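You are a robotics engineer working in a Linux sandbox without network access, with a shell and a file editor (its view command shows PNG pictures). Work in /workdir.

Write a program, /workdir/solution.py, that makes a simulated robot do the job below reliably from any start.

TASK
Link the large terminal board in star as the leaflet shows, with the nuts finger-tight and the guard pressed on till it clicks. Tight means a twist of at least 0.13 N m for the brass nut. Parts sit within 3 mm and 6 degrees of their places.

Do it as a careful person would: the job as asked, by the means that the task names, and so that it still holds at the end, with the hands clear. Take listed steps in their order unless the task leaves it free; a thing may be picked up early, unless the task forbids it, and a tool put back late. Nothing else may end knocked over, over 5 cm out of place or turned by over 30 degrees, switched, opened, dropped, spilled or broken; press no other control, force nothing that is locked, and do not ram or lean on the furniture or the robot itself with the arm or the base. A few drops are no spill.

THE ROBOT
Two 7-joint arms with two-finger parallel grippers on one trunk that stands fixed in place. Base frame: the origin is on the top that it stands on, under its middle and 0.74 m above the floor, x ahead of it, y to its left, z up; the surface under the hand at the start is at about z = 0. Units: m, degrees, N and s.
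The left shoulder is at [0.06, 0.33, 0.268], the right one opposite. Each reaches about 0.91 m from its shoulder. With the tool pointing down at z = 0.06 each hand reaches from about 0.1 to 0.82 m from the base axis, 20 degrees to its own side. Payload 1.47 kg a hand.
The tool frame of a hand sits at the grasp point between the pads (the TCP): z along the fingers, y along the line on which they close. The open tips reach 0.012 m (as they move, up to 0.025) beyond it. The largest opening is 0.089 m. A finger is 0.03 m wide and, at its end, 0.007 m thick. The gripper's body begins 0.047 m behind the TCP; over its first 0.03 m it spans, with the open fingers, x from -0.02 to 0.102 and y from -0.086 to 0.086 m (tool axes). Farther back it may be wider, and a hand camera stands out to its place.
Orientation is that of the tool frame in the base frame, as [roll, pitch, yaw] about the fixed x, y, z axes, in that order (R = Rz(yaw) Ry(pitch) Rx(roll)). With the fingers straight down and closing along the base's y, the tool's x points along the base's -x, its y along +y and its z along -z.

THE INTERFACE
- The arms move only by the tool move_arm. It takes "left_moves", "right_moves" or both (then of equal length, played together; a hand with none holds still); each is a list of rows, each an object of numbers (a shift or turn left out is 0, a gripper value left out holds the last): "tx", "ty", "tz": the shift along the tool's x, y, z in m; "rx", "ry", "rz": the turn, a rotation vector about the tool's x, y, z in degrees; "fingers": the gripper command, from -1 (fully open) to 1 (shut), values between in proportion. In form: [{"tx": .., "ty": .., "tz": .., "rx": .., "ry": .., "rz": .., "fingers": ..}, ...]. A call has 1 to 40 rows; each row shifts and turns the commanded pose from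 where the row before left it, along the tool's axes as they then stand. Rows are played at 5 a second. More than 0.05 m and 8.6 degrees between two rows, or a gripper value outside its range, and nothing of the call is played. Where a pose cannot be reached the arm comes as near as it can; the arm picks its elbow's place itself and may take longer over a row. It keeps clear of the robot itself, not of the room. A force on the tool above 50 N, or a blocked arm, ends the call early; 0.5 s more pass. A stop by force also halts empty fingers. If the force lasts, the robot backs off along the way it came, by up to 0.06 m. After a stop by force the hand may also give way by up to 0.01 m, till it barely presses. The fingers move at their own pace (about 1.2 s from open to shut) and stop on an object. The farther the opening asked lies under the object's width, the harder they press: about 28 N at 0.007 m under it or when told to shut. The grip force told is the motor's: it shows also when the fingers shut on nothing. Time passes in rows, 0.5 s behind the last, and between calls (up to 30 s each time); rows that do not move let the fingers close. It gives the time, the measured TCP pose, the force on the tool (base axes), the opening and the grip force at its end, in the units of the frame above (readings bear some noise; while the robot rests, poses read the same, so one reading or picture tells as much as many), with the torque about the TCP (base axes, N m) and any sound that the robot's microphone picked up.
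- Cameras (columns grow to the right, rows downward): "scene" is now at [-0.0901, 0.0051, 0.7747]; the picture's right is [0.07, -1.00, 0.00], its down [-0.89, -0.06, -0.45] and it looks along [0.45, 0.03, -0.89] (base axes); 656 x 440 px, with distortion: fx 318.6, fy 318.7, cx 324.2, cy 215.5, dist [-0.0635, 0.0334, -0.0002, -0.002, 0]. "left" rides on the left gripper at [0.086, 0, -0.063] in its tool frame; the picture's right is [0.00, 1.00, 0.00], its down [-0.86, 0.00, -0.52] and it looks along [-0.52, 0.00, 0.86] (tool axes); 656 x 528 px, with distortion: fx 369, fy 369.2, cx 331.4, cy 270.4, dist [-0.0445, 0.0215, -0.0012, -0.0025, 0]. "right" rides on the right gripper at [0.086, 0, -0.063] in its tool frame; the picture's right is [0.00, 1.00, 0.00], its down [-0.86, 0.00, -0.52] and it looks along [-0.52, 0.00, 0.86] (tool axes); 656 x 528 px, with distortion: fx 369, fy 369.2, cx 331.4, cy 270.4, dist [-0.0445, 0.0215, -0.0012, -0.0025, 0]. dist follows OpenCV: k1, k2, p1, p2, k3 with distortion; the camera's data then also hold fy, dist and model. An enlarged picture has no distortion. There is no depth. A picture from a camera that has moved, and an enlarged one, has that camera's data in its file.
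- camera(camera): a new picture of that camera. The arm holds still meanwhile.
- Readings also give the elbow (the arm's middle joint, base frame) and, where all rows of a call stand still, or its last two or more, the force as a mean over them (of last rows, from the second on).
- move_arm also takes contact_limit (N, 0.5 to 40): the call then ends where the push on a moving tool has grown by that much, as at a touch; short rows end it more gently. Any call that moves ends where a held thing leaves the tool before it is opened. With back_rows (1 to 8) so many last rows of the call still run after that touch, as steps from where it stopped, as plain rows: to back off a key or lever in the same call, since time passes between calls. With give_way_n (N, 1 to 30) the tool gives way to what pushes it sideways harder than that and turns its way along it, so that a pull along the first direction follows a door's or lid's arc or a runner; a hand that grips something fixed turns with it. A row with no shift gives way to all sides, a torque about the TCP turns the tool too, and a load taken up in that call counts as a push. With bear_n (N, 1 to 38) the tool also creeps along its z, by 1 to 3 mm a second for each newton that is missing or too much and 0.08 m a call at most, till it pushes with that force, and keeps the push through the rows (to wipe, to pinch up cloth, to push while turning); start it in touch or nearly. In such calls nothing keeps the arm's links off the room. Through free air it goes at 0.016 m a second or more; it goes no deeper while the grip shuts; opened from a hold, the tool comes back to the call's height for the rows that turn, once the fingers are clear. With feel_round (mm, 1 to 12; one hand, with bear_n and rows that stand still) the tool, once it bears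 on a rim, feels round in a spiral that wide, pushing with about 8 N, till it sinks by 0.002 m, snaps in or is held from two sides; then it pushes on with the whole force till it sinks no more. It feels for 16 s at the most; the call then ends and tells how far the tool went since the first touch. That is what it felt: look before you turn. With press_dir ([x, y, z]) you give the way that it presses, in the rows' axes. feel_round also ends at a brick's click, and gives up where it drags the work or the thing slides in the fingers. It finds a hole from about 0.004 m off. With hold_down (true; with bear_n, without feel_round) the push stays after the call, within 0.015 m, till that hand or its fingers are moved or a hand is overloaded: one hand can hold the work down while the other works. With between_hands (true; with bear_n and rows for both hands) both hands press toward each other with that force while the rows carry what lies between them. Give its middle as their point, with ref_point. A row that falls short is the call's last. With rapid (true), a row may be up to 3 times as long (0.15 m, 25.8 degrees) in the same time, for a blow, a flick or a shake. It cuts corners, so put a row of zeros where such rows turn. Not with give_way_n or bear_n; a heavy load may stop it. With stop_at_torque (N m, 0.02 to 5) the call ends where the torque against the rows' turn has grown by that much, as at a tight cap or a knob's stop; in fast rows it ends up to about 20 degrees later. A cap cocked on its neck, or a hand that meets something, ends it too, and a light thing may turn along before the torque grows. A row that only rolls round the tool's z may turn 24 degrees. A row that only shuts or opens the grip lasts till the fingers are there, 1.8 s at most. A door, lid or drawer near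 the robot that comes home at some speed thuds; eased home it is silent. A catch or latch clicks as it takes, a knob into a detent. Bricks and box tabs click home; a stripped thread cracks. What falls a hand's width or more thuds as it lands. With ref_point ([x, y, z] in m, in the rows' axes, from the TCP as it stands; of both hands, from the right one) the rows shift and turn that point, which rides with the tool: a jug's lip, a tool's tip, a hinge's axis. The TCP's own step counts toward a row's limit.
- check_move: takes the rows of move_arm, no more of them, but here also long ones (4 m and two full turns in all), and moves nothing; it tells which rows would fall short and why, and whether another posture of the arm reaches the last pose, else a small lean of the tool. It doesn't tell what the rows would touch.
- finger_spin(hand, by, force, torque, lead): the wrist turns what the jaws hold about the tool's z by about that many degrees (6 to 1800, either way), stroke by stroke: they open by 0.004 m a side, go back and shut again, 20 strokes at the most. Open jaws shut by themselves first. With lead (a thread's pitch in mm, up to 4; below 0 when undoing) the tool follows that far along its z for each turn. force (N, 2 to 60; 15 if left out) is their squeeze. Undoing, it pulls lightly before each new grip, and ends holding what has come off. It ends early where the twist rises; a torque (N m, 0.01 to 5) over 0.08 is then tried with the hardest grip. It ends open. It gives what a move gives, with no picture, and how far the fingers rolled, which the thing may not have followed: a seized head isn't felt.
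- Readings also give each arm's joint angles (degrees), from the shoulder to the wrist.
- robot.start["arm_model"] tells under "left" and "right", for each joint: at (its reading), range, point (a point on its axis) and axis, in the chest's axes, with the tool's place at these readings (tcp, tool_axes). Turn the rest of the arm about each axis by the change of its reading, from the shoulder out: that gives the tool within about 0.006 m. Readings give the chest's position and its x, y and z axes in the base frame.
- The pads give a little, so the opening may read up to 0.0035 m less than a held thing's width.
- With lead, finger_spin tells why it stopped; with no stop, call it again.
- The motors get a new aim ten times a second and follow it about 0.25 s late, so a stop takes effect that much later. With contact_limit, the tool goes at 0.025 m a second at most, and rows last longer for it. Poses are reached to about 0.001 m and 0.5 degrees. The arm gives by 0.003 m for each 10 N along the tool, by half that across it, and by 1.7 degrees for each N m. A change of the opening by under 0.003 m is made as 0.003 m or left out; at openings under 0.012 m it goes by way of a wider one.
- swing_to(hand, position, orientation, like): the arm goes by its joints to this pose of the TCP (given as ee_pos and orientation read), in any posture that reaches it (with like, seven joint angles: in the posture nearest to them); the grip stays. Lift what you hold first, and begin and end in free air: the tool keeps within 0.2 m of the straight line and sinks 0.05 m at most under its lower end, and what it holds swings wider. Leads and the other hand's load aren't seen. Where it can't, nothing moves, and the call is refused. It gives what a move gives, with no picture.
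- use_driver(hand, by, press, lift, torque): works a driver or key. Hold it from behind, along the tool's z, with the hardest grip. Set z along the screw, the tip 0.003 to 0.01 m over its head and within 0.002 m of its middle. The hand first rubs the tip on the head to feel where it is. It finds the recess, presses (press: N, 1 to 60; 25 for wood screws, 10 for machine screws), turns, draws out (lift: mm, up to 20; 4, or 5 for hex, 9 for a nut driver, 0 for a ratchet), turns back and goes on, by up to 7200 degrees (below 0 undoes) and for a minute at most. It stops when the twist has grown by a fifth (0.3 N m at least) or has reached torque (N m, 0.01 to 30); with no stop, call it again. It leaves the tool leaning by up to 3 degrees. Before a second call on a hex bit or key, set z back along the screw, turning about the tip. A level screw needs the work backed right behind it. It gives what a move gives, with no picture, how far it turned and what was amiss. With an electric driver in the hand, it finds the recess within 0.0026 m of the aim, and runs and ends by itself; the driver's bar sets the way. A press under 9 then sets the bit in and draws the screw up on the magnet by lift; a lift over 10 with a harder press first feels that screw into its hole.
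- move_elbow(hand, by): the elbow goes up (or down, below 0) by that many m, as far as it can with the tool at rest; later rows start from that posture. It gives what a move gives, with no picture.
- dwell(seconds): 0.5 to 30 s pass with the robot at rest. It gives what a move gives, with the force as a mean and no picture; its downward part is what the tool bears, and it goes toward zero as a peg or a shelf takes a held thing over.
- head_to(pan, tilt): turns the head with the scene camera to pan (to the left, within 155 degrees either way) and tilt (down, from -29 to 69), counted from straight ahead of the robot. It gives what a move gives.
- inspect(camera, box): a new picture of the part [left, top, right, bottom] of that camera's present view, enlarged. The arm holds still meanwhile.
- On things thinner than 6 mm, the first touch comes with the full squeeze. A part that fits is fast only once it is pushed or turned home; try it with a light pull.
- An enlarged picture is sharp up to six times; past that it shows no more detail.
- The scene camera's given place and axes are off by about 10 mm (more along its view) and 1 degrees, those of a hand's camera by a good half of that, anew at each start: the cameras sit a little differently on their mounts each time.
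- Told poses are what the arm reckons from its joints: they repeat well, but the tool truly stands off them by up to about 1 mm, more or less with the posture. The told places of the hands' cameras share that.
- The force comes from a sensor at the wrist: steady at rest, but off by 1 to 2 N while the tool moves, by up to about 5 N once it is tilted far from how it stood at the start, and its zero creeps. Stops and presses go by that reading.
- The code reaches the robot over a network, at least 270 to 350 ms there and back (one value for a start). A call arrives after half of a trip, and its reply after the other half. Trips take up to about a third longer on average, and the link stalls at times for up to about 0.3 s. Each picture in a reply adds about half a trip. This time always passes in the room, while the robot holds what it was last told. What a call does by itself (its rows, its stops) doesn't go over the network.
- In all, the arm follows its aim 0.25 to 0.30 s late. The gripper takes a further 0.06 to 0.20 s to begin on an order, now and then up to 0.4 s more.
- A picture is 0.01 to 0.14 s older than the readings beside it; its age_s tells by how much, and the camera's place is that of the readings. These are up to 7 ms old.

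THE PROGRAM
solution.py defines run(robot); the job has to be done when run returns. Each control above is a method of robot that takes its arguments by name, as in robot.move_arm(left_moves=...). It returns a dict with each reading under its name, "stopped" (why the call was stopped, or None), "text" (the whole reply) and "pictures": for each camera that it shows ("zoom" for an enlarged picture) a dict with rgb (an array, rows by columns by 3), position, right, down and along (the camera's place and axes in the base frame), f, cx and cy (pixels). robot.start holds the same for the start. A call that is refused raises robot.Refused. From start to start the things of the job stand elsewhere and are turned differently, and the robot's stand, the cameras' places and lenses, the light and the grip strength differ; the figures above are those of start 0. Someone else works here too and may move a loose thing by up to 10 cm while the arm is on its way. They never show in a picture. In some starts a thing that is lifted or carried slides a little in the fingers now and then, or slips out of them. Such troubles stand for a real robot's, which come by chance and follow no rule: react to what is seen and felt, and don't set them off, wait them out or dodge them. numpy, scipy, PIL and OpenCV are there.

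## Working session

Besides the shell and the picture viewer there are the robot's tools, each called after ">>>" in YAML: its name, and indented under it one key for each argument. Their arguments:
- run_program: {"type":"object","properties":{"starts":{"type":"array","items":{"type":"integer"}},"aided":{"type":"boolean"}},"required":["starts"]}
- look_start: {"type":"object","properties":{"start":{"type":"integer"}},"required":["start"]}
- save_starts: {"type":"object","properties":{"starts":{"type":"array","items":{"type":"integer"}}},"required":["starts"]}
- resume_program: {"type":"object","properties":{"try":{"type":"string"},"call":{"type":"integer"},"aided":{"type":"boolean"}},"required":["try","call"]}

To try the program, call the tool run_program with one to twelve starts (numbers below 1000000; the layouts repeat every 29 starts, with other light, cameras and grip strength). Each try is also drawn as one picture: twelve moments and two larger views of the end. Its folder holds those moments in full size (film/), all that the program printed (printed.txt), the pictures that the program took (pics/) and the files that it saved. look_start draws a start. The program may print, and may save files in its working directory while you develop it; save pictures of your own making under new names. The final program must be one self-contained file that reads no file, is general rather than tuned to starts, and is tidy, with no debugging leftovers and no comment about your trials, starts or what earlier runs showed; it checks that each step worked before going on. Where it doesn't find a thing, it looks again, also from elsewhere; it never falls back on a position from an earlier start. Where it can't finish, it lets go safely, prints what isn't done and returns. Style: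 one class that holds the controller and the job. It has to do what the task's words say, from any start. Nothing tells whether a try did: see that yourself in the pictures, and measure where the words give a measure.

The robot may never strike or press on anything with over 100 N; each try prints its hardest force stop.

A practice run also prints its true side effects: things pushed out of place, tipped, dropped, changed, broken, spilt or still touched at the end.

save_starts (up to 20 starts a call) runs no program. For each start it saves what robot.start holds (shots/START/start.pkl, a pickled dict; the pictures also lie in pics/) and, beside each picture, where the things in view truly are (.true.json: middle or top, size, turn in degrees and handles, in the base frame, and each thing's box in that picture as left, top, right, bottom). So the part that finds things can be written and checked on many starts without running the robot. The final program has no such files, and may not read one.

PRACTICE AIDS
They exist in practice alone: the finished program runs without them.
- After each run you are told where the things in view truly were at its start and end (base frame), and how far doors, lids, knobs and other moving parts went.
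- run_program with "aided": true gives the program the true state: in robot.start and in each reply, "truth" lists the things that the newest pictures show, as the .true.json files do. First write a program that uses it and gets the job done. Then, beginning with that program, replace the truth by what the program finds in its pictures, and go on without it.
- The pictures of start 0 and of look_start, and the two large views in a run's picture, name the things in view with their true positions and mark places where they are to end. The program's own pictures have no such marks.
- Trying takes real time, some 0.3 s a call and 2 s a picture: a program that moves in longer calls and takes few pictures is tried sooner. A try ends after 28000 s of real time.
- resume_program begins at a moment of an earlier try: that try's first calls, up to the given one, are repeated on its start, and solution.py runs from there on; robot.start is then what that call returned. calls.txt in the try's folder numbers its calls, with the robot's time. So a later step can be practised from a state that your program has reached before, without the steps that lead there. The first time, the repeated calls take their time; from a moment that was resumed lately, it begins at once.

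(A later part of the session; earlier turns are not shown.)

```bash
cd /workdir; cat src/00_head.py src/01_const.py src/10_geom.py src/20_motion.py
```

```text
"""Links the large terminal board in star: link, three nuts, two barriers, guard.

Lengths are in mm, angles in degrees, poses are 4 x 4 matrices in the base frame.
Hand frame: at the TCP, y along the jaws' travel, z up the fingers, the camera on the -x side.
Part frame: at the part's middle, x along it, y across the faces that are gripped, z up.
Board frame: on the bench under the block's middle, x toward the row W2 U2 V2, z up.
"""
import functools
import itertools
import re

import cv2
import numpy as np
from scipy.optimize import least_squares
from scipy.spatial import ConvexHull
from scipy.spatial.transform import Rotation

SIDES = {"left": 1, "right": -1}
TOOL_TO_HAND = np.diag([-1.0, 1.0, -1.0, 1.0])
FULL_GAP = 88.8
TIP_REACH = ([0, 10, 22, 31, 40, 55, 70, FULL_GAP], [24.3, 25.1, 25.2, 24.8, 24.3, 22.0, 18.6, 12.2])
TIP = 25.0
TRAVEL_HEIGHT, HIGH = 150, 340
LEANS, MOST_TILT = (0, 15, -15, 28, -28, 44, -44), 52
CAMERA_POLE = [(-45, 45, -45, 45, 0, 100), (-70, 72, -28, 28, 90, 125)]

# An arm comes and goes tucked in. Postures at the side: the hand's distance from the shoulder, and the joint angles.
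SIDEWAYS = 76
TUCKED = (280, [-SIDEWAYS, -38, 0, 128, 0, 90, 0])
PARKED = (410, [80, 10, -155, 110, 3, 85, -5])

# The board: where its studs and slots are, what is solid, and the marks that the cameras fix it by.
STUD_ROW, STUD_PITCH, SLOT_X, BLOCK_TOP = 22.5, 45.0, -25.0, 36.3
BOARD_SOLIDS = [(-94, 94, -125, 125, 0, 10),  # plate
                (-79, 79, -98, 98, 0, 16), (-53, 53, -70, 70, 0, BLOCK_TOP),  # floor of the box, block
                *[(x - 2, x + 2, -98, 98, 0, 38) for x in (77.5, -77.5)],  # walls
                *[(-79, 79, y - 2, y + 2, 0, 38) for y in (96, -96)],
                *[(x - 8, x + 8, y - 8, y + 8, 0, 38) for x in (72, -72) for y in (90, -90)],  # corner posts
                *[(-97, -79, y - 12, y + 12, 0, 36) for y in (41, -41)],  # glands
                *[(-12, 12, y - 15, y + 15, 0, 52) for y in (109, -109)],  # clamps
                *[(x - 7, x + 7, y - 7, y + 7, 0, 17) for x in (82, -82) for y in (112, -112)],  # bolts
                *[(-47, -3, y - 5, y + 5, 0, 49) for y in (STUD_PITCH / 2, -STUD_PITCH / 2)],  # slots
                *[(x - half, x + half, y - half, y + half, 0, top) for y in (-STUD_PITCH, 0, STUD_PITCH)  # studs on their nuts
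                  for x, half, top in ((STUD_ROW, 9, 44), (STUD_ROW, 5, 61), (-STUD_ROW, 9, 52), (-STUD_ROW, 5, 61))]]
BACK_WALL = [(440, 900, -900, 900, 0, 900), (320, 900, -900, 900, 330, 900)]
LABELS = {"W2": (46.1, 45), "U2": (46.1, 0), "V2": (46.1, -45), "U1": (-47, 45), "V1": (-47, 0), "W1": (-47, -45)}
LETTER_WIDTH = {"W": 9.44, "U": 7.22, "V": 6.67}
STROKES = {"W": [[(-4, -3.3), (-2.05, 3), (0, -3.1), (2.05, 3), (4, -3.3)]],
           "U": [[(-2.3, -3.2), (-2.3, 1), (-1.6, 2.5), (0, 2.9), (1.6, 2.5), (2.3, 1), (2.3, -3.2)]],
           "V": [[(-2.5, -3.3), (0, 3), (2.5, -3.3)]],
           "1": [[(-1.6, -2), (0.25, -3.1), (0.25, 2.7)], [(-1.6, 2.75), (2, 2.75)]],
           "2": [[(-1.8, -1.8), (-1.4, -2.7), (0, -3.1), (1.3, -2.7), (1.7, -1.55), (1.1, -0.35), (-1.4, 1.7),
                  (-1.9, 2.7), (2, 2.7)]]}
LID_HOLES = [(x, y, 38.2) for x in (72, -72) for y in (90.1, -90.1)]
MARK_PIXEL = 0.25

# The leaflet: its sheet in a frame at the middle of its foot, and its dark drawings (y, z, half sizes, darkness).
LEAFLET_LEAN = 29.0
LEAFLET_SHEET = (0, 3, -210, 210, 0, 302)
LEAFLET_INK = [(-129, 68, 67, 53, 1.0), (22, 74, 55, 30, 1.0), (150, 202, 38, 22, 1.0), (-153, 181, 48, 40, 0.6),
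               (50, 188, 38, 22, 0.4), (-54, 187, 38, 22, 0.4), (150, 53, 38, 22, 0.4), (25, 283, 170, 10, 0.5)]

# The loose parts. hue: direction of the colour; period: turn after which it looks the same; waits: heights of its
# middle; release: how far above its place it is let go, and entry: how far above that it meets the board; push: force
# to get it in; stand: the fixture that it waits in, and sunk: how deep; rests: its axes that may point up when it is
# laid down, each with a cost.
EITHER_FACE = [((0, 0, 1), 0), ((0, 0, -1), 0)]
PARTS = {
    "guard": dict(size=(121, 31, 31), hue=47, period=180, waits=(15.5,), release=0, entry=25, push=4,
                  rests=[((0, 0, 1), 0), ((0, 1, 0), 70), ((0, -1, 0), 70)]),
    "link": dict(size=(112, 22, 3), hue=78, period=180, waits=(17.5, 1.5), release=5, entry=12, push=4, rests=EITHER_FACE,
                 stand=[(-61, 61, -30, 30, -17.5, -11.5), (19, 25, -26, 26, -17.5, -2), (-25, -19, -26, 26, -17.5, -2)]),
    "barrier": dict(size=(40, 4, 48), hue=165, period=180, waits=(30,), release=0, entry=13, push=11,
                    rests=[((0, 0, 1), 0), ((0, 1, 0), 8), ((0, -1, 0), 8)],
                    stand=[(-26, 26, -8, 8, -30, -12), (-32, 32, -24, 24, -30, -24)], sunk=13),
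    "nut": dict(size=(19.6, 17, 10), hue=78, period=60, waits=(5,), release=9, entry=5, push=4, rests=EITHER_FACE),
}

# Ways to grip a part. turn: yaw and roll that bring y across the gripped faces; size: of what is gripped, so turned;
# tip: height of the fingertips over its middle; shifts: places along it; fits: the part can be fitted from this grip,
# while from the others it is only moved or turned over; spare and aside: further opening, and shift across, for a
# leaning part that the jaws right.
ALONG_LINK = (0, 22, -22, 34, -34, 46, -46, 55, -55)
GRIPS = {
    "guard": [dict(turn=(0, 0), size=(121, 31, 31), tip=-2, shifts=(0, 42, -42), cost=0, fits=True),
              dict(turn=(0, 0), size=(121, 31, 31), tip=7.5, shifts=(0, 35, -35), cost=70, fits=False),
              dict(turn=(0, 90), size=(121, 31, 31), tip=7.5, shifts=(0, 35, -35), cost=70, fits=False)],
    "link": [dict(turn=(0, 0), size=(112, 22, 3), tip=-8.5, shifts=(0,), cost=0, fits=True),
             dict(turn=(0, 0), size=(112, 22, 3), tip=-3, shifts=ALONG_LINK, cost=70, fits=False),
             dict(turn=(0, 90), size=(112, 3, 22), tip=4, shifts=ALONG_LINK, cost=70, fits=False),
             *[dict(turn=(0, 45 * way), size=(112, 3, 18), tip=tip, shifts=ALONG_LINK, cost=110 + 3 * tip, fits=False,
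                    spare=spare, aside=aside * way) for way in (1, -1) for tip, spare, aside in ((-2, 15, 0), (2, 2, -4))]],
    "barrier": [dict(turn=(0, 0), size=(40, 4, 48), tip=8, shifts=(0, 8, -8), cost=0, fits=True),
                dict(turn=(90, 0), size=(4, 40, 48), tip=-3, shifts=(0, 6, -6), cost=30, fits=True),
                dict(turn=(0, 0), size=(40, 4, 48), tip=12, shifts=(0, 12, -12), cost=90, fits=False),
                dict(turn=(90, 0), size=(4, 40, 48), tip=-3, shifts=(0, 12, -12, 24, -24), cost=90, fits=False),
                dict(turn=(0, 90), size=(40, 48, 4), tip=-3, shifts=(0, 12, -12, 24, -24), cost=90, fits=False)],
    "nut": [dict(turn=(0, 0), size=(9.8, 17, 10), tip=-3, shifts=(0, 8, -8), cost=0, fits=True),
            dict(turn=(0, 0), size=(9.8, 17, 10), tip=-3, shifts=(0, 13, -13), cost=70, fits=False),
            dict(turn=(30, 0), size=(5, 19.6, 8), tip=-6, shifts=(0, 9, -9, 12, -12), cost=75, fits=False)],
}
CRAMPED = 150  # cost from which a grasp counts as hemmed in

# The leaflet's steps: the part, and its place in the board frame (x, y, z, yaw).
STEPS = [("link", (STUD_ROW, 0, 45.5, 90)),
         *[("nut", (STUD_ROW, y, 52, 0)) for y in (STUD_PITCH, 0, -STUD_PITCH)],
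         *[("barrier", (SLOT_X, y, 60, 0)) for y in (STUD_PITCH / 2, -STUD_PITCH / 2)],
         ("guard", (STUD_ROW, 0, 51.5, 90))]
THREAD_PITCH, TIGHT = 1.5, 0.2  # mm a turn, N m
NUT_TIP = -1.5  # height of the fingertips over the middle of a nut that they turn
    # ------------------------------------------------------------------ geometry

    @staticmethod
    def pose(x=0.0, y=0.0, z=0.0, yaw=0.0, pitch=0.0, roll=0.0):
        out = np.eye(4)
        out[:3, :3] = Rotation.from_euler("ZYX", [yaw, pitch, roll], degrees=True).as_matrix()
        out[:3, 3] = x, y, z
        return out

    @staticmethod
    def coords(pose):
        """The inverse of pose(): x, y, z, yaw, pitch, roll."""
        return np.r_[pose[:3, 3], Rotation.from_matrix(pose[:3, :3]).as_euler("ZYX", degrees=True)]

    @staticmethod
    def apply(pose, points):
        return np.asarray(points, float) @ pose[:3, :3].T + pose[:3, 3]

    @staticmethod
    def wrap(angle, period=360):
        return (angle + period / 2) % period - period / 2

    def raised(self, pose, by):
        return self.pose(z=by) @ pose

    @staticmethod
    def tilt(pose):
        return np.degrees(np.arccos(np.clip(pose[2, 2], -1, 1)))

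    @staticmethod
    def box_points(bounds, spacing=np.inf):
        """Points on the surface of a box (x0, x1, y0, y1, z0, z1); by default its corners."""
        bounds = np.reshape(bounds, (3, 2))
        axes = [np.linspace(a, b, 2 + int(abs(b - a) / spacing)) for a, b in bounds]
        points = np.array(list(itertools.product(*axes)))
        return points[(points[:, :, None] == bounds).any(axis=(1, 2))]

    def box_distance(self, points, frame, bounds):
        """Signed distance of points from a box that is given in a frame."""
        local = self.apply(np.linalg.inv(frame), points)
        out = np.maximum(np.array(bounds[0::2]) - local, local - np.array(bounds[1::2]))
        return np.linalg.norm(np.maximum(out, 0), axis=-1) + np.minimum(out.max(axis=-1), 0)

    def distance(self, points, solids):
        """Signed distance of points from the nearest of some boxes, each given with its frame."""
        return np.min([self.box_distance(points, *solid) for solid in solids], axis=0)

    @staticmethod
    def finger_boxes(gap):
        """Pad, backing and knuckle of both fingers in the hand frame."""
        tip = -np.interp(gap, *TIP_REACH)
        pieces = [(15, 0, 7, 0, 42), (9, 7, 13, 8, 44), (16, 0, 20, 41, 58), (9, 15, 35, 50, 70), (9, 15, 52, 62, 95)]
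        return [(-half, half, *sorted((s * (gap / 2 + y0), s * min(gap / 2 + y1, 86))), tip + z0, tip + z1)
                for half, y0, y1, z0, z1 in pieces for s in (1, -1)]

    @functools.lru_cache(maxsize=None)
    def hand_points(self, gap):
        """Points on the fingers, and points on the gripper's body, camera and wrist."""
        body = [(-104, 22, -52, 52, 47, 77), (-104, 40, -55, 55, 77, 125), (-50, 50, -55, 55, 125, 290)]
        return (np.vstack([self.box_points(b, 9) for b in self.finger_boxes(gap)]),
                np.vstack([self.box_points(b, 22) for b in body]))

    # -------------------------------------------------------------------- motion

    def call(self, control, **arguments):
        """Runs a control of the robot and keeps its readings."""
        self.reading = getattr(self.robot, control)(**arguments)
        self.clicked |= bool(re.search(r"heard: .*(snap|click)", self.reading["text"]))
        return self.reading["stopped"]

    def hand(self, side):
        roll, pitch, yaw = self.reading[side + "_orientation"]
        return self.pose(*1000 * np.array(self.reading[side + "_ee_pos"]), yaw, pitch, roll) @ TOOL_TO_HAND

    def gap(self, side):
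        return 1000 * self.reading[side + "_grip_width"]

    def force(self, side):
        return np.array(self.reading[side + "_wrist_force"])

    def polar(self, side, pose):
        """Distance and bearing of a pose from a shoulder."""
        x, y = pose[:2, 3] - self.shoulder[side]
        return np.hypot(x, y), np.degrees(np.arctan2(y, x))

    def twist(self, side, pose):
        """The wrist's roll at a hand pose, 0 with the camera facing away from the shoulder."""
        return self.wrap(self.coords(pose)[3] - self.polar(side, pose)[1] - 180)

    def path(self, side, stops, step=35.0, turn=8.0):
        """Hand poses from the present one through the stops, never turning past the wrist's end."""
        knots = []
        for stop in [self.hand(side), *stops]:
            twist = self.twist(side, stop)
            if not knots:
                joint = SIDES[side] * self.reading[side + "_joint angles"][6]
                twist = joint + self.wrap(twist - joint)
            knot = self.coords(stop)
            knot[3] = twist + self.polar(side, stop)[1] + 180
            if knots and abs(self.wrap(knot[3] - knots[-1][3])) < 12:
                knot[3] = knots[-1][3] + self.wrap(knot[3] - knots[-1][3])
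            knots.append(knot)
        poses = [self.pose(*knots[0])]
        for a, b in zip(knots, knots[1:]):
            yaw, pitch, roll = np.abs(b - a)[3:]
            count = int(np.ceil(max(np.linalg.norm((b - a)[:3]) / step, np.hypot(yaw + roll, pitch) / turn, 1e-6)))
            poses += [self.pose(*(a + (b - a) * (i + 1) / count)) for i in range(count)]
        return poses

    @staticmethod
    def rows(poses):
        """The rows of move_arm that lead along hand poses."""
        out = []
        for a, b in zip(poses, poses[1:]):
            step = TOOL_TO_HAND @ np.linalg.inv(a) @ b @ TOOL_TO_HAND
            values = [*step[:3, 3] / 1000, *Rotation.from_matrix(step[:3, :3]).as_rotvec(degrees=True)]
            out.append(dict(zip(("tx", "ty", "tz", "rx", "ry", "rz"), map(float, values))))
        return out

    @staticmethod
    def jaws(gap):
        """A row that drives the jaws to an opening."""
        return {"fingers": float(np.clip(1 - 2 * gap / FULL_GAP, -1, 1))}

    def play(self, side, rows, **options):
        """Plays rows; returns why they were stopped, or None."""
        for first in range(0, len(rows), 40):
            stopped = self.call("move_arm", **{side + "_moves": rows[first:first + 40]}, **options)
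            if stopped:
                return stopped
        return None

    def move(self, side, *stops, gap=None, step=35.0, **options):
        rows = self.rows(self.path(side, stops, step))
        if gap is not None:
            rows[0].update(self.jaws(gap))
        return self.play(side, rows, **options)

    def set_gap(self, side, gap):
        self.play(side, [self.jaws(gap)])
        return self.gap(side)

    def reachable(self, side, stops):
        rows = self.rows(self.path(side, stops, step=400.0, turn=90.0))
        return "every row is in reach" in self.robot.check_move(**{side + "_moves": rows})["text"]

    def around(self, side, distance, bearing, z, twist=0.0):
        """An upright hand pose, given from the shoulder."""
        x, y = self.shoulder[side] + distance * np.array([np.cos(np.radians(bearing)), np.sin(np.radians(bearing))])
        return self.pose(x, y, z, bearing + 180 + twist)

    def routes(self, side, goal, height):
        """Ways from the present hand pose to another: straight over, round the shoulder, and both higher up."""
        for level, round_about in itertools.product((height, HIGH), (False, True)):
            up, over = (self.raised(p, max(0, level - p[2, 3])) for p in (self.hand(side), goal))
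            a, b = (np.array([*self.polar(side, p), p[2, 3], self.twist(side, p)]) for p in (up, over))
            knots = [a + share * (b - a) for share in (0.25, 0.5, 0.75) if round_about]
            yield [up, *[self.around(side, max(knot[0], 260), *knot[1:]) for knot in knots], over, goal]

    def clearance(self, poses, gap, solids):
        """How near the fingers come to solids at hand poses, and how near the rest of the hand comes to them or the bench."""
        fingers, body = [np.vstack([self.apply(pose, part) for pose in poses]) for part in self.hand_points(gap)]
        return self.distance(fingers, solids).min(), min(self.distance(body, solids).min(), body[:, 2].min())

    def route(self, side, goal, height=TRAVEL_HEIGHT, onward=()):
        """Stops that lead to a pose through free air, with further poses in reach from there; None if there are none.
        A hand never goes round to the far side of the camera's pole."""
        if goal[0, 3] < 80 and SIDES[side] * goal[1, 3] < 0:
            return None
        for stops in self.routes(side, goal, height):
            level = min(stop[2, 3] for stop in stops[:-1])
            poses = [pose for pose in self.path(side, stops[:-1], 60, 25) if pose[2, 3] > level - 1]
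            first, way, last = (min(self.clearance(part, FULL_GAP, self.solids())) for part in (poses[:1], poses, poses[-1:]))
            if last > 15 and way > np.clip(first - 8, 0, 15) and self.reachable(side, [*stops, *onward]):
                return stops
        return None

    def lower(self, side, goal, contact, limit, up=(0, 0, 1)):
        """Goes straight down to a pose, aiming anew above the height where it may meet something; tells of a touch."""
        def above(height):
            return self.pose(*np.multiply(up, height)) @ goal

        here = (self.hand(side) - goal)[:3, 3] @ up
        return bool(self.move(side, above(here), above(min(here, contact + 6)), contact_limit=8)
                    or self.move(side, above(min(here, contact + 2)), goal, step=6, contact_limit=limit))

    def rise(self, side, height=TRAVEL_HEIGHT):
        hand = self.hand(side)
        return self.move(side, self.raised(hand, height - hand[2, 3])) if hand[2, 3] < height - 1 else None

    def swing(self, side, posture):
        """Changes the posture of an arm that is out at its side; straight, if the joints find no way."""
        distance, joints = posture
        goal = self.around(side, distance, SIDEWAYS * SIDES[side], 360)
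        yaw, pitch, roll = self.coords(goal @ TOOL_TO_HAND)[3:]
        try:
            self.call("swing_to", hand=side, position=list(goal[:3, 3] / 1000), orientation=[roll, pitch, yaw], like=joints)
        except self.robot.Refused:
            self.move(side, goal)

    def sweep(self, side, bearing):
        """Tucks an arm in, high over the bench, and turns it about its shoulder. A cramped arm is first stretched."""
        for _ in range(3):
            self.rise(side)
            start = self.polar(side, self.hand(side))[1], np.clip(self.twist(side, self.hand(side)), -150, 150)
            knots = np.linspace(start, (bearing * SIDES[side], 0), 7)
            stops = [self.around(side, TUCKED[0], heading, 360, twist) for heading, twist in knots]
            self.move(side, *stops)
            if np.linalg.norm((self.hand(side) - stops[-1])[:3, 3]) < 30:
                return
            outward = self.hand(side)[:2, 3] - self.shoulder[side]
            shift = 50 * outward / np.linalg.norm(outward) + (40, 0)
            self.move(side, self.pose(*shift, 10) @ self.hand(side), contact_limit=10)
        raise RuntimeError(f"the {side} arm is held up")

    def park(self, side):
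        """Takes an arm out of the other arm's way and out of the scene camera's view."""
        self.sweep(side, SIDEWAYS)
        self.swing(side, PARKED)

    def use(self, side):
        """Leaves the bench to one arm, or with None to neither."""
        if side != self.side:
            if self.side:
                self.park(self.side)
            self.side = side
            if side:
                self.swing(side, TUCKED)
                self.sweep(side, -25)
```

```bash
cd /workdir; cat src/30_vision.py src/35_fallen.py
```

```text
    # -------------------------------------------------------------------- vision

    def look(self, camera, box=None):
        """A view: an undistorted picture with its lens and the told pose of its camera."""
        if box is None:
            picture = self.robot.camera(camera=camera)["pictures"][camera]
        else:
            picture = self.robot.inspect(camera=camera, box=box)["pictures"]["zoom"]
        lens = np.array([[picture["f"], 0, picture["cx"]], [0, picture.get("fy", picture["f"]), picture["cy"]], [0, 0, 1]])
        rgb = np.ascontiguousarray(picture["rgb"], np.uint8)
        if "dist" in picture:
            rgb = cv2.undistort(rgb, lens, np.array(picture["dist"], float))
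        return dict(camera=camera, rgb=rgb.astype(np.float32), lens=lens, told=self.told_eye(picture))

    @staticmethod
    def told_eye(picture):
        eye = np.eye(4)
        eye[:3, :3] = Rotation.from_matrix(np.array([picture["right"], picture["down"], picture["along"]]).T).as_matrix()
        eye[:3, 3] = 1000 * np.array(picture["position"])
        return eye

    def eye(self, view):
        return view["told"] @ self.mount_error[view["camera"]]

    def project(self, view, points):
        seen = self.apply(np.linalg.inv(self.eye(view)), points) @ view["lens"].T
        return seen[..., :2] / np.maximum(seen[..., 2:], 1e-3)

    def on_level(self, view, pixel, z):
        """The point at a height that a pixel looks at."""
        eye = self.eye(view)
        ray = eye[:3, :3] @ np.linalg.solve(view["lens"], [*pixel, 1.0])
        return eye[:3, 3] + ray * (z - eye[2, 3]) / ray[2]

    def scale(self, view, point):
        """Pixels per mm at a point."""
        return view["lens"][0, 0] / max(self.apply(np.linalg.inv(self.eye(view)), point)[2], 1.0)

    def enlarge(self, view, point, radius):
        """An enlarged view of the surroundings of a point; the view itself if that gains little."""
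        height, width = view["rgb"].shape[:2]
        half = np.array([width / height, 1]) * max(radius * self.scale(view, point), height / 12)
        if half[1] > height / 2.8:
            return view
        middle = np.clip(self.project(view, point), half, [width, height] - half)
        return self.look(view["camera"], [int(round(v)) for v in (*middle - half, *middle + half)])

    @staticmethod
    def sample(image, pixels):
        pixels = np.asarray(pixels, np.float32)
        return cv2.remap(image, pixels[..., 0], pixels[..., 1], cv2.INTER_LINEAR, borderMode=cv2.BORDER_REPLICATE)

    def flatten(self, view, frame, half_x, half_y, pixel):
        """The plane z = 0 of a frame as a picture with x up and y to the left, its points, and what of it is in view."""
        xs, ys = (np.arange(round(half / pixel), -round(half / pixel) - 1, -1) * pixel for half in (half_x, half_y))
        points = self.apply(frame, np.stack(np.broadcast_arrays(xs[:, None], ys[None], 0.0), axis=-1))
        pixels = self.project(view, points)
        return self.sample(view["rgb"], pixels), points, self.in_picture(view, pixels)

    @staticmethod
    def in_picture(view, pixels):
        return ((pixels > 2) & (pixels < np.array(view["rgb"].shape[1::-1]) - 3)).all(axis=-1)

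    @staticmethod
    def chroma(rgb):
        """Redness and yellowness, which shadows change little."""
        red, green, blue = np.moveaxis(rgb, -1, 0)
        return np.stack([red - green, (red + green) / 2 - blue], axis=-1) / (red + green + blue + 30)[..., None]

    @staticmethod
    def tint(chroma, hue):
        """How strongly colours point along a hue."""
        along = chroma @ np.array([np.cos(np.radians(hue)), np.sin(np.radians(hue))], np.float32)
        across = chroma @ np.array([-np.sin(np.radians(hue)), np.cos(np.radians(hue))], np.float32)
        return np.clip(along - 1.5 * np.abs(across), 0, 0.16)

    def hidden_by(self, view, solids):
        """A mask of the pixels that boxes, each given with its frame, cover."""
        mask = np.zeros(view["rgb"].shape[:2], np.uint8)
        for frame, bounds in solids:
            points = self.apply(frame, self.box_points(bounds, 40))
            points = points[self.apply(np.linalg.inv(self.eye(view)), points)[:, 2] > 20]
            if len(points) > 2:
                cv2.fillConvexPoly(mask, cv2.convexHull(self.project(view, points).astype(np.int32)), 1)
        return mask

    # -------------------------------------------------------- board and leaflet

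    def find_board(self, view):
        """The board's rough pose, by the blue box around its brown block; None if it is not in view."""
        pixel = 4.0
        rgb, points, seen = self.flatten(view, self.pose(400, 0, 36), 420, 600, pixel)
        chroma = self.chroma(rgb)
        chroma -= np.median(chroma[seen], axis=0)
        colour = np.clip(chroma.sum(axis=-1), -0.2, 0.1) * seen
        x, y = np.meshgrid(*[np.arange(36, -37, -1) * pixel] * 2, indexing="ij")
        best = (0.5, None)
        for yaw in range(-90, 90, 3):
            local = self.apply(self.pose(yaw=-yaw), np.stack([x, y, 0 * x], axis=-1))
            block, box = ((np.abs(local[..., :2]) < half).all(axis=-1) for half in ((53, 70), (79, 97)))
            fit = cv2.matchTemplate(colour, (1.6 * block - box).astype(np.float32), cv2.TM_CCOEFF_NORMED)
            _, score, _, (column, row) = cv2.minMaxLoc(fit)
            if score > best[0]:
                best = (score, self.pose(*points[row + 36, column + 36, :2], yaw=yaw))
        return best[1]

    def find_leaflet(self, view):
        """The frame of the leaflet's sheet, by the pattern of its drawings; None if it is not in view."""
        pixel = 5.0
        z, y = np.meshgrid(np.arange(300, -1, -pixel), np.arange(205, -206, -pixel), indexing="ij")
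        ink = sum(dark * ((abs(y - y0) < wide) & (abs(z - z0) < high)) for y0, z0, wide, high, dark in LEAFLET_INK)
        grey = np.log(cv2.GaussianBlur(view["rgb"].sum(axis=-1), (0, 0), 1) + 30)
        strip = np.stack(np.broadcast_arrays(0.0, np.arange(650, -651, -pixel), z[:, :1]), axis=-1)
        best = (0.45, None)
        for ahead, yaw in itertools.product(range(60, 460, 8), range(-36, 37, 3)):
            frame = self.pose(*self.board[:2, 3], yaw=yaw) @ self.pose(ahead, pitch=LEAFLET_LEAN)
            shown = self.sample(grey, self.project(view, self.apply(frame, strip)))
            _, score, _, (column, _) = cv2.minMaxLoc(cv2.matchTemplate(shown, -ink.astype(np.float32), cv2.TM_CCOEFF_NORMED))
            if score > best[0]:
                best = (score, frame @ self.pose(y=650 - 205 - column * pixel))
        return best[1]

    def make_marks(self):
        """The board's labels and lid screw holes: place in the board frame, picture from above, colour weights."""
        marks, fine = [], 20
        for text, (x, y) in LABELS.items():
            canvas = np.zeros((int(9.25 * fine), int(18.25 * fine)), np.uint8)
            for character, shift in zip(text, (-2.9, LETTER_WIDTH[text[0]] / 2 - 0.1)):
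                lines = [np.int32((np.array(line) + (9.125 + shift, 4.625)) * fine) for line in STROKES[character]]
                cv2.polylines(canvas, lines, False, 255, int(1.25 * fine))
            marks.append(((x, y, BLOCK_TOP), canvas, (0, 0.5, 0.5)))
        for hole in LID_HOLES:
            canvas = np.full((int(10.25 * fine),) * 2, 255, np.uint8)
            marks.append((hole, cv2.circle(canvas, (len(canvas) // 2,) * 2, int(2.7 * fine), 0, -1), (0, 0.3, 0.7)))
        shrink = 1 / (fine * MARK_PIXEL)
        return [(np.array(place, float), cv2.GaussianBlur(cv2.resize(canvas, None, None, shrink, shrink, cv2.INTER_AREA)
                                                          .astype(np.float32), (0, 0), 1), np.float32(weights))
                for place, canvas, weights in marks]

    def sight_marks(self, view, board, reach):
        """The marks that a view shows within a reach of their places: board points and pixels."""
        maps = []
        for place, template, weights in self.marks:
            half = reach + (np.array(template.shape) // 2) * MARK_PIXEL
            rgb, _, seen = self.flatten(view, board @ self.pose(*place), *half, MARK_PIXEL)
            fit = cv2.matchTemplate(rgb @ weights, template, cv2.TM_CCOEFF_NORMED)
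            whole = cv2.matchTemplate(np.float32(~seen), np.ones_like(template), cv2.TM_CCORR) < 0.1 * template.size
            maps.append(np.maximum(fit, 0) * whole)
        slack = np.ones((int(2 * min(reach, 5) / MARK_PIXEL) + 1,) * 2, np.uint8)
        votes = cv2.blur(sum(cv2.dilate(fit, slack) ** 4 for fit in maps), (9, 9))
        near = cv2.dilate(np.uint8(votes == votes.max()), slack) if reach > 5 else 1
        places, pixels = [], []
        for (place, _, _), fit in zip(self.marks, maps):
            _, score, _, (column, row) = cv2.minMaxLoc(fit * near)
            if score > 0.72 and 0 < row < len(fit) - 1 and 0 < column < len(fit) - 1:
                peak = [row + self.vertex(*fit[row - 1:row + 2, column]), column + self.vertex(*fit[row, column - 1:column + 2])]
                shift = (len(fit) // 2 - np.array(peak)) * MARK_PIXEL
                places.append(place)
                pixels.append(self.project(view, self.apply(board, place + [*shift, 0])))
        return np.reshape(places, (-1, 3)), np.reshape(pixels, (-1, 2))

    @staticmethod
    def vertex(before, peak, after):
        """Where between its neighbours the top of a sampled peak lies."""
        return np.clip((after - before) / np.maximum(2 * (2 * peak - before - after), 1e-6), -0.5, 0.5)

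    def adjust(self, sightings, board_spread, mount_spread=(1e-3,) * 6):
        """Fits the board's pose and the camera's seat on its hand to sighted marks; gives the typical miss in pixels."""
        if not any(len(places) for _, places, _ in sightings):
            return np.inf
        camera, board = sightings[0][0]["camera"], self.board
        spread = np.r_[board_spread, mount_spread]
        mount = self.mount_error[camera]

        def misses(change):
            self.board = board @ self.pose(*change[:4])
            self.mount_error[camera] = mount @ self.pose(*change[4:])
            return np.concatenate([(self.project(view, self.apply(self.board, places)) - pixels).ravel()
                                   for view, places, pixels in sightings])

        result = least_squares(lambda u: np.r_[misses(u * spread), 0.5 * u], np.zeros(10), loss="soft_l1", f_scale=0.7)
        return np.median(np.abs(misses(result.x * spread)))

    # ----------------------------------------------------------------- the parts

    def make_shapes(self):
        """For each kind of part its wire model."""
        def ring(radius, z, x=0.0, count=24):
            angles = np.linspace(0, 2 * np.pi, count + 1)
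            return np.c_[x + radius * np.cos(angles), radius * np.sin(angles), np.full(count + 1, z)]

        guard = self.box_points((-60.3, 60.3, -15.5, 15.5, -15.5, 15.5))
        barrier = np.vstack([self.box_points((-20, 20, -2, 2, -24, 19)), self.box_points((-15, 15, -2, 2, -24, 24))])
        return {
            "link": self.wire_model([ring(11, z, x) for z in (-1.5, 1.5) for x in (-45, 45)],
                                    [ring(5.35, z, x, 16) for z in (-1.5, 1.5) for x in (-45, 0, 45)]),
            "nut": self.wire_model([ring(8.4, -5), ring(8.4, 5), ring(9.8, -4, count=6), ring(9.8, 4, count=6)],
                                   [ring(radius, z) for z in (-5, 5) for radius in (8.4, 6.35)]),
            "barrier": self.wire_model([barrier], barrier[[[1, 3], [9, 11], [13, 15], [5, 7]]]),
            "guard": self.wire_model([guard], [guard[[1, 3, 7, 5, 1]]]),
        }

    @staticmethod
    def wire_model(corners, lines):
        """Points on the edges of a convex body and on lines on its top or bottom, each with a second point a little
        farther along its edge and with the normals of the faces on its two sides (for a line, one and none)."""
        hull = ConvexHull(np.vstack(corners))
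        faces = hull.equations[:, :3]
        edges = [(*hull.points[np.delete(hull.simplices[i], k)], faces[i], faces[j])
                 for i, row in enumerate(hull.neighbors) for k, j in enumerate(row) if i < j and faces[i] @ faces[j] < 0.9999]
        edges += [(a, b, (0, 0, np.sign(a[2])), (0, 0, 0)) for line in lines for a, b in zip(line, line[1:])]
        dots = []
        for a, b, *normals in edges:
            length = np.linalg.norm(b - a)
            count = max(1, round(np.sqrt(length) * 1.6))
            dots += [(a + (b - a) * share, a + (b - a) * (share + 0.1 / length), *normals) for share in (np.arange(count) + 0.5) / count]
        return np.array(dots)

    @staticmethod
    def showing(wires, eye):
        """Which points of a wire model lie on its outline or on a line that faces an eye, given in the part's frame."""
        facing = np.einsum("pfk,...k->...pf", wires[:, 2:], eye) > np.einsum("pfk,pk->pf", wires[:, 2:], wires[:, 0])
        return facing[..., 0] != facing[..., 1]

    def edge_pixels(self, view, pairs):
        """Where pairs of points on edges lie in the picture, and the edges' normals there."""
        pixels, onward = np.moveaxis(self.project(view, pairs), -2, 0)
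        along = onward - pixels
        return pixels, along[..., ::-1] * (1, -1) / np.linalg.norm(along, axis=-1, keepdims=True)

    def edge_pairs(self, view, kind, pose, resting):
        """The pairs of points of a part's wire model that a view should show."""
        wires = self.shapes[kind]
        shown = self.showing(wires, (np.linalg.inv(pose) @ self.eye(view))[:3, 3])
        if resting and "sunk" in PARTS[kind] and pose[2, 2] > 0.9:
            shown &= wires[:, 0, 2] > PARTS[kind]["sunk"] - PARTS[kind]["size"][2] / 2
        return wires[shown, :2]

    def features(self, rgb):
        light = np.log(rgb.sum(axis=-1, keepdims=True) + 60)
        return cv2.GaussianBlur(np.dstack([7 * self.chroma(rgb), light]), (0, 0), 0.8)

    def contrast(self, features, pixels, normals):
        return np.linalg.norm(self.sample(features, pixels + normals) - self.sample(features, pixels - normals), axis=-1)

    def scan(self, view, kind, pose, resting, axes, step):
        """The few best poses out of a grid round a pose; axes gives the values for x, y, z, yaw, pitch and roll."""
        grid = np.array(list(itertools.product(*axes)), float)
        pairs = self.edge_pairs(view, kind, pose, resting)
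        normals = np.float32(self.edge_pixels(view, self.apply(pose, pairs))[1])
        shrink = min(1.0, 1.6 / (step * self.scale(view, pose[:3, 3])))
        features = self.features(cv2.resize(view["rgb"], None, None, shrink, shrink, cv2.INTER_AREA))
        turns = Rotation.from_euler("ZYX", grid[:, 3:], degrees=True).as_matrix()
        pixels = self.project(view, self.apply(pose, pairs[:, 0] @ turns.transpose(0, 2, 1) + grid[:, None, :3]))
        pixels = (pixels + 0.5) * shrink - 0.5
        contrast = self.contrast(features, pixels, normals)
        score, best = (contrast / (contrast + 0.25)).mean(axis=1), []
        for _ in range(3):
            best.append(pose @ self.pose(*grid[score.argmax()]))
            score[np.linalg.norm(pixels - pixels[score.argmax()], axis=-1).mean(axis=1) < 1.5] = -1
        return best

    def seek_edges(self, view, kind, pose, resting, reach):
        """Seeks a part's edges near where a pose puts them. Gives how clearly each shows, and a function that tells
        for any pose how far each is missed, in half reaches."""
        if "features" not in view:
            view["features"] = self.features(view["rgb"])
        pairs = self.edge_pairs(view, kind, pose, resting)
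        pixels, normals = self.edge_pixels(view, self.apply(pose, pairs))
        width = max(reach * self.scale(view, pose[:3, 3]), 0.9)
        offsets = np.arange(-np.ceil(2 * width) - 1, np.ceil(2 * width) + 1.5)
        line = pixels[:, None] + normals[:, None] * offsets[:, None]
        contrast = self.contrast(view["features"], line, normals[:, None]) * self.in_picture(view, line)
        middle = contrast[:, 1:-1]
        peaks = (middle >= contrast[:, :-2]) & (middle >= contrast[:, 2:])
        merit = peaks * middle / (middle + 0.25) * np.exp(-0.5 * (offsets[1:-1] / width) ** 2)
        index, rows = merit.argmax(axis=1) + 1, np.arange(len(pairs))
        found = offsets[index] + self.vertex(*(contrast[rows, index + i] for i in (-1, 0, 1)))
        weight = np.clip(contrast[rows, index] / 0.08 - 0.5, 0, 1) * peaks.any(axis=1)

        def misses(other):
            shift = self.project(view, self.apply(other, pairs[:, 0])) - pixels
            return weight * ((shift * normals).sum(axis=1) - found) * 2 / width

        return weight, misses

    def refine(self, views, kind, pose, resting, spread, reach):
        """Draws a part's pose onto the edges in views. Gives the share of its edges that show there, and the pose."""
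        spread, unknown, moved = np.array(spread, float), np.zeros(6), pose
        for width in np.geomspace(reach, 0.25, 4):
            weights, measures = zip(*[self.seek_edges(view, kind, moved, resting, width) for view in views])

            def misses(u):
                trial = pose @ self.pose(*u * spread)
                return np.concatenate([measure(trial) for measure in measures])

            def tempered(u):
                miss = misses(u)
                return np.r_[np.sign(miss) * np.sqrt(np.log1p(miss ** 2)), 0.7 * u]

            unknown = least_squares(tempered, unknown, max_nfev=8).x
            moved = pose @ self.pose(*unknown * spread)
        return float(np.mean(np.concatenate(weights) * np.exp(-0.25 * misses(unknown) ** 2))), moved

    def spot(self, view, kind, solids):
        """Points on the bench, outside of given solids, that have a part's colour; the likeliest first."""
        part, pixel = PARTS[kind], 2.0
        frame = self.pose(self.board[0, 3] + 30, 0, part["waits"][0])
        rgb, points, seen = self.flatten(view, frame, 400, 620, pixel)
        chroma = self.chroma(rgb)
        ground = cv2.medianBlur(np.uint8(np.clip(np.dstack([chroma, chroma[..., 0]]) * 400 + 128, 0, 255)), 61)
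        free = seen & (points[..., 0] > -30) & (self.sample(self.hidden_by(view, solids), self.project(view, points)) == 0)
        tint = self.tint(chroma - (ground[..., :2] - np.float32(127.5)) / 400, part["hue"]) * free
        strength = cv2.GaussianBlur(tint, (0, 0), max(part["size"]) / 4.5 / pixel)
        peaks = np.argwhere((strength == cv2.dilate(strength, np.ones((9, 9), np.uint8))) & (strength > 0.012))
        return [points[row, column] for row, column in sorted(peaks, key=lambda p: -strength[tuple(p)])]

    def settle(self, view, kind, rough):
        """Fits an upright part to a view's edges near a rough pose. Gives the share of its edges that show, and its pose."""
        length = max(PARTS[kind]["size"])
        step = 0.4 + length / 110
        shifts, turns = np.arange(-4, 5) * step, np.arange(-5, 6) * min(6, 115 * step / length)
        along = np.arange(-10, 11) * step if length > 100 else shifts
        starts = self.scan(view, kind, rough, True, (along, shifts, [0], turns, [0], [0]), step)
        return max((self.refine([view], kind, start, True, (5, 5, 0, 10, 0, 0), step) for start in starts), key=lambda fit: fit[0])

    def match(self, view, kind, point):
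        """How well an upright part's colour and edges fit the view near a point (0 to 1), and its pose."""
        part = PARTS[kind]
        length, scale = max(part["size"]), self.scale(view, point)
        shrink = min(1.0, 70 / (length * scale))
        chroma = self.chroma(cv2.resize(view["rgb"], None, None, shrink, shrink, cv2.INTER_AREA))
        tint = np.pad(self.tint(chroma - np.median(chroma, axis=(0, 1)), part["hue"]), 1)
        half, reach = int(0.8 * length * scale * shrink), int((0.3 * length + 4) * scale * shrink)
        fits = []
        for z in part["waits"]:
            pixel, tried = self.project(view, point), []
            for _ in range(2):
                centre, tried = self.on_level(view, pixel, z), []
                window = cv2.getRectSubPix(tint, (2 * (half + reach) + 1,) * 2, tuple((pixel + 0.5) * shrink + 0.5))
                for yaw in range(0, part["period"], 5):
                    corners = self.apply(self.pose(*centre, yaw), self.shapes[kind][:, 0])
                    corners[:, 2] = np.maximum(corners[:, 2], corners[:, 2].min() + part.get("sunk", 0))
                    outline = cv2.convexHull(np.int32(((self.project(view, corners) - pixel) * shrink + half) * 16))
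                    shape = cv2.fillConvexPoly(np.zeros((2 * half + 1,) * 2, np.float32), outline, 1, cv2.LINE_8, 4)
                    _, score, _, place = cv2.minMaxLoc(cv2.matchTemplate(window, shape, cv2.TM_CCOEFF_NORMED))
                    tried.append((score, yaw, pixel + (np.array(place) - reach) / shrink))
                score, yaw, pixel = max(tried, key=lambda entry: entry[0])
            share, pose = self.settle(view, kind, self.pose(*self.on_level(view, pixel, z), yaw))
            fits.append((share * min(1.0, max(score, 0) / 0.65) ** 2, pose))
        return max(fits, key=lambda fit: fit[0])


    def guess_poses(self, views, kind, point, solids):
        """Likely poses of a part that lies anyhow near a point: random guesses, improved by ever smaller random steps."""
        random, size = self.random, max(PARTS[kind]["size"])
        wires = random.permutation(self.shapes[kind])[:160]
        tints = [self.tint(self.chroma(view["rgb"]) - np.median(self.chroma(view["rgb"]), axis=(0, 1)), PARTS[kind]["hue"]) / 0.16
                 for view in views]
        places = np.c_[point[:2] + random.uniform(-100, 100, (32000, 2)), random.uniform(2, 68, 32000)]
        votes = np.sort([self.sample(cv2.GaussianBlur(tint, (0, 0), 4), self.project(view, places[None]))[0]
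                         for view, tint in zip(views, tints)], axis=0)[1:].prod(axis=0) + 1e-12
        votes *= self.distance(places, solids) > 0
        places = random.choice(places, 600, p=votes / votes.sum())
        others = [pose[:3, 3] for other, pose in self.parts() if other == kind]

        def colour(turns, places):
            inside = 0.7 * wires[:50, 0] @ turns.transpose(0, 2, 1) + places[:, None]
            return sum(self.sample(tint, self.project(view, inside)).mean(axis=1) for view, tint in zip(views, tints))

        def merit(turns, places, layers):
            total = 0.5 * colour(turns, places) - 2.0 * sum(np.linalg.norm(places - other, axis=1) < 13 for other in others)
            pairs = np.einsum("nij,pkj->npki", turns, wires[:, :2], optimize=True) + places[:, None, None]
            for view, (features, width) in zip(views, layers):
                shown = self.showing(wires, np.einsum("nji,nj->ni", turns, self.eye(view)[:3, 3] - places))
                pixels, normals = self.edge_pixels(view, pairs)
                contrast = self.contrast(features, pixels, normals * width)
                total += (shown * contrast / (contrast + 0.4)).sum(axis=1) / shown.sum(axis=1)
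            return total - 0.2 * np.maximum(0, -pairs[..., 2].min(axis=(1, 2)) - 1)

        turns = np.array([Rotation.from_quat(random.normal(size=(len(places), 4))).as_matrix() for _ in range(60)])
        turns = turns[np.argmax([colour(choice, places) for choice in turns], axis=0), np.arange(len(places))]
        for blur in (1.2 + size / 40, 1.4, 0.7):
            widths = [blur * self.scale(view, point) for view in views]
            layers = [(cv2.GaussianBlur(self.features(view["rgb"]), (0, 0), 0.6 * width), width) for view, width in zip(views, widths)]
            score = merit(turns, places, layers)
            for step in np.geomspace(2.5 * blur, 0.5 * blur, 40):
                spin = random.normal(size=places.shape) * step / np.hypot(*np.array(PARTS[kind]["size"])[[[1, 0, 0], [2, 2, 1]]]) * 2
                trial = turns @ Rotation.from_rotvec(spin).as_matrix(), places + random.normal(size=places.shape) * step * 0.6
                new = merit(*trial, layers)
                turns[new > score], places[new > score] = trial[0][new > score], trial[1][new > score]
                score = np.maximum(score, new)
            best = np.argsort(-score)[:len(score) // 4]
            turns, places = turns[best], places[best]
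        return [np.r_[np.c_[turn, place], [(0, 0, 0, 1)]] for turn, place in zip(turns, places)]

    def agreement(self, views, kind, pose):
        """The mean share of a part's edges that views show, each view being allowed its own small error."""
        return np.mean([self.refine([view], kind, pose, False, (0.7, 0.7, 0.7, 1, 1, 1), 0.6)[0] for view in views])

    def turn_guard(self, views, pose):
        """The guard's pose, rolled so that its open face is the bottom. Across that face the shade lightens in a step."""
        along, across = np.meshgrid(np.arange(-45, 46, 3), np.arange(-12, 12.1, 1.5))
        face = np.stack([along, across, np.full(along.shape, -15.5)], axis=-1)

        def openness(turned):
            steps, weights = [0.08 * turned[2, 2]], [0.01]
            for view in views:
                eye = (np.linalg.inv(turned) @ self.eye(view))[:3, 3]
                light = np.median(self.sample(view["features"][..., 2], self.project(view, self.apply(turned, face))), axis=1)
                steps.append(((light[:-2] - light[2:]) * np.sign(eye[1])).max())
                weights.append(max(0, -(eye[2] + 15.5) / np.linalg.norm(eye) - 0.15))
            return np.average(steps, weights=weights)

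        return max((pose @ self.pose(roll=roll) for roll in range(0, 360, 90)), key=openness)
```

```bash
cd /workdir; cat src/40_bench.py
```

```text
    # ------------------------------------------------------ knowing the bench

    @staticmethod
    def bounds(kind):
        return np.outer(PARTS[kind]["size"], (-0.5, 0.5)).ravel()

    def parts(self):
        """The loose and the fitted parts, each with its pose."""
        return [*self.loose, *((kind, self.board @ place) for kind, place in self.fitted)]

    def solids(self, without=None):
        """All that is known to stand on the bench, as boxes with their frames."""
        return ([(self.board, box) for box in BOARD_SOLIDS] + self.furniture
                + [(pose, box) for kind, pose in self.stands for box in PARTS[kind]["stand"]]
                + [(pose, self.bounds(kind)) for kind, pose in self.parts() if pose is not without])

    def obstacles(self, part):
        """The solids in the surroundings of a part, with the foot of the robot's camera pole."""
        solids = self.solids(without=part) + [(np.eye(4), box) for box in CAMERA_POLE]
        return [solid for solid in solids if self.box_distance(part[:3, 3], *solid) < 260]

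    def note_furniture(self, view):
        """Notes the wall behind the board, and the leaflet; tells whether the view shows the leaflet."""
        leaflet = self.find_leaflet(view)
        if leaflet is not None:
            self.furniture = [(self.pose(self.board[0, 3]), box) for box in BACK_WALL] + [(leaflet, LEAFLET_SHEET)]
        return leaflet is not None

    def find_furniture(self):
        """Finds the board and the leaflet roughly with the scene camera, turning the head if need be."""
        for turn in (None, (0, 58), (-20, 58), (20, 58)):
            if turn:
                self.call("head_to", pan=turn[0], tilt=turn[1])
            view = self.look("scene")
            self.board = self.find_board(view)
            if self.board is not None and self.note_furniture(view):
                return
        raise RuntimeError("the board or the leaflet is not to be seen")

    def hover(self, point, z, twist, back=0.0):
        """Takes the open hand over a point, or short of it on the camera's side; tells whether it got there."""
        goal = self.around(self.side, *self.polar(self.side, self.pose(*point)), z, twist) @ self.pose(-back)
        stops = self.route(self.side, goal, min(z, TRAVEL_HEIGHT))
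        return stops is not None and not self.move(self.side, *stops, gap=FULL_GAP)

    def calibrate(self):
        """Looks at the board's marks from several sides to fix the board and the seat of the hand's camera."""
        sign, views = SIDES[self.side], []
        for x, y, z, twist in ((0, 0, 165, -100), (0, 0, 165, 0), (0, 0, 165, 100), (-25, 40, 125, 40),
                               (25, -20, 140, -50), (0, 20, 190, 60)):
            if self.hover(self.apply(self.board, (x, y * sign, 0)), z, twist * sign):
                views.append(self.look(self.side))
            if len(views) >= 4:
                start = self.board, self.mount_error[self.side]
                for turn in (0, 180):
                    self.board, self.mount_error[self.side] = start[0] @ self.pose(yaw=turn), start[1]
                    if self.fit_views(views):
                        return
                self.board, self.mount_error[self.side] = start
        raise RuntimeError(f"the {self.side} hand's camera does not make out the board's marks")

    def fit_views(self, views):
        spread, sightings = ((15, 15, 1e-3, 3), (6, 6, 6, 0.8, 0.8, 0.8)), []
        for view in views:
            sightings.append((view, *self.sight_marks(view, self.board, 30)))
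            self.adjust(sightings, *spread)
        sightings = [(view, *self.sight_marks(view, self.board, 2)) for view in views]
        return sum(len(places) for _, places, _ in sightings) >= 22 and self.adjust(sightings, *spread) < 0.6

    def fix_board(self, view):
        """Corrects the board's pose for the arm's present posture."""
        sighting = (view, *self.sight_marks(view, self.board, 3))
        if len(sighting[1]) >= 2:
            self.adjust([sighting], (1, 1, 0.5, 0.3))

    def fix_scene(self, view):
        """Corrects the seat of the scene camera by the board's marks, and with it the leaflet's pose."""
        rough = self.find_board(view)
        shown = self.board if rough is None else self.pose(*(rough - self.board)[:2, 3]) @ self.board
        close = self.enlarge(view, shown[:3, 3], 100)
        self.adjust([(close, *self.sight_marks(close, shown, 30))], (1e-3,) * 4, (6, 6, 10, 0.7, 0.7, 0.7))
        self.note_furniture(view)

    def hints(self, view, kind):
        """Points where a view suggests a part, leaving out the board, the leaflet and what cannot be the one sought."""
        known = [(self.board, box) for box in BOARD_SOLIDS[1:]] + [(self.board @ p, self.bounds(k)) for k, p in self.fitted]
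        known += [(pose, self.bounds(other) * 1.15) for other, pose in self.loose if other != kind or kind in self.astray]
        return self.spot(view, kind, known + self.furniture[-1:])

    def enter(self, kind, pose):
        self.forget(kind, pose, 14 + PARTS[kind]["size"][1] / 4)
        self.loose.append((kind, pose))

    def forget(self, kind, pose, within=0.01):
        self.loose = [part for part in self.loose if part[0] != kind or np.linalg.norm((part[1] - pose)[:3, 3]) > within]

    def lose(self, kind, pose):
        """Notes that a part may now lie anyhow, somewhere near a pose."""
        self.astray[kind] = pose[:3, 3]
        self.forget(kind, pose)

    def wanted(self, kind):
        """How many parts of a kind are still to be fitted."""
        return sum(other == kind for other, _ in STEPS[len(self.fitted):])

    def waiting(self, kind):
        return [pose for other, pose in self.loose if other == kind]

    def notice(self, view, kind, prior=None):
        """Enters the upright parts of a kind that a view shows, and gives their poses. With a prior pose it takes only
        the nearest part, which there may also be known by its edges alone, as glare can hide its colour."""
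        wanted, size = self.wanted(kind), PARTS[kind]["size"]
        points, found = self.hints(view, kind)[:wanted + 3], []
        if prior is not None:
            points, wanted = [prior[:3, 3]] + sorted(points, key=lambda point: np.linalg.norm(point - prior[:3, 3])), 1
        for point in points:
            if len(found) < wanted and all(self.box_distance(point, pose, self.bounds(kind)) > 6 for pose in found):
                close = self.enlarge(view, point, 0.9 * max(size) + 4)
                quality, pose = self.match(close, kind, point)
                if prior is not None and point is points[0]:
                    share, settled = self.settle(close, kind, prior)
                    quality, pose = max((quality, pose), (0.7 * share, settled), key=lambda fit: fit[0])
                if quality > 0.45:
                    found.append(pose)
                    self.enter(kind, pose)
                    if "stand" in PARTS[kind] and pose[2, 3] > size[2] / 2 + 3:
                        self.stands = [s for s in self.stands if np.linalg.norm((s[1] - pose)[:3, 3]) > 28] + [(kind, pose)]
        return found

    def overviews(self):
        """Views of the bench: from the scene camera, then from both hands in several directions."""
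        self.use(None)
        view = self.look("scene")
        self.fix_scene(view)
        self.loose = [part for part in self.loose if part[0] in self.astray]
        for kind in PARTS:
            if kind not in self.astray:
                self.notice(view, kind)
        yield view
        for side, twist in itertools.product(SIDES, (0, 60, 120, -60, -120)):
            self.use(side)
            if self.hover(self.apply(self.board, (-60, 0, 0)), 280, twist):
                yield self.look(side)

    def sides_near(self, pose, loyalty=150):
        return sorted(SIDES, key=lambda side: self.polar(side, pose)[0] - loyalty * (side == self.side))

    def circle(self, point, radius, back=30):
        """Views of the surroundings of a point from all round; none if the hands cannot get round it."""
        for side in self.sides_near(self.pose(*point)):
            self.use(side)
            views, way = [], -1 if self.twist(side, self.hand(side)) > 0 else 1
            for twist in (-135, -45, 45, 135, 90, 0, -90):
                if len(views) < 4 and self.hover(point, TRAVEL_HEIGHT, way * twist, back):
                    views.append(self.enlarge(self.look(side), point, radius))
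            if len(views) >= 3:
                return views
        return []

    def study(self, kind, point):
        """The pose of a part that lies anyhow near a point, if looks from all round and closer looks both show one."""
        views, solids, size = self.circle(point, np.inf), self.solids(), PARTS[kind]["size"]
        guesses = self.guess_poses(views, kind, point, solids) if views else []
        fits = [self.refine(views, kind, guess, False, (3, 3, 3, 8, 8, 8), 1.2) for guess in guesses]
        resting = [(share, pose) for share, pose in fits for outline in [self.apply(pose, self.shapes[kind][:, 0])]
                   if min(self.distance(outline, solids).min(), outline[:, 2].min()) < 4]
        pose = max(resting, key=lambda fit: fit[0])[1] if resting else None
        if pose is None or self.agreement(views, kind, pose) < 0.45:
            return None
        views = self.circle(pose[:3, 3], 0.6 * max(size) + 10, 25 + min(size)) or views
        _, pose = max((self.refine(views, kind, pose @ self.pose(yaw=yaw, roll=roll), False, (2, 2, 2, 8, 8, 8), 0.8)
                       for yaw in range(0, PARTS[kind]["period"], 20 if kind == "nut" else 180) for roll in (0, 180)),
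                      key=lambda fit: fit[0])
        if kind == "guard":
            pose = self.turn_guard(views, pose)
        elif kind != "barrier" and pose[2, 2] < 0:
            pose = pose @ self.pose(roll=180)
        return pose if self.agreement(views, kind, pose) > 0.56 else None

    def find_waiting(self, kind):
        """The pose of an upright loose part, looked for from more and more places; of several, the one nearest to
        the board. None if there is none."""
        for view in itertools.chain([None], self.overviews()):
            if view is not None and view["camera"] != "scene":
                self.notice(view, kind)
            if self.waiting(kind):
                return min(self.waiting(kind), key=lambda pose: np.linalg.norm((pose - self.board)[:2, 3]))
        return None

    def find_astray(self, kind):
        """The pose of a part that may lie anyhow: where it was lost, where its colour shows, or on the board.
        None if there is no such part, but others of its kind are waiting."""
        last = self.astray.setdefault(kind, self.board[:3, 3])
        on_board, studied, pose = self.apply(self.board, [(0, 60, 0), (0, -60, 0)]), [], None
        hinted = (point for view in self.overviews() for point in [*self.hints(view, kind)[:3], *on_board])
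        for point in itertools.chain([last], hinted):
            if all(np.linalg.norm((point - other)[:2]) > 45 for other in studied):
                studied.append(point)
                pose = self.study(kind, point)
                if pose is not None or len(self.waiting(kind)) >= self.wanted(kind):
                    break
        del self.astray[kind]
        if pose is not None:
            self.enter(kind, pose)
        elif not self.waiting(kind):
            raise RuntimeError(f"no {kind} is to be seen")
        return pose
```

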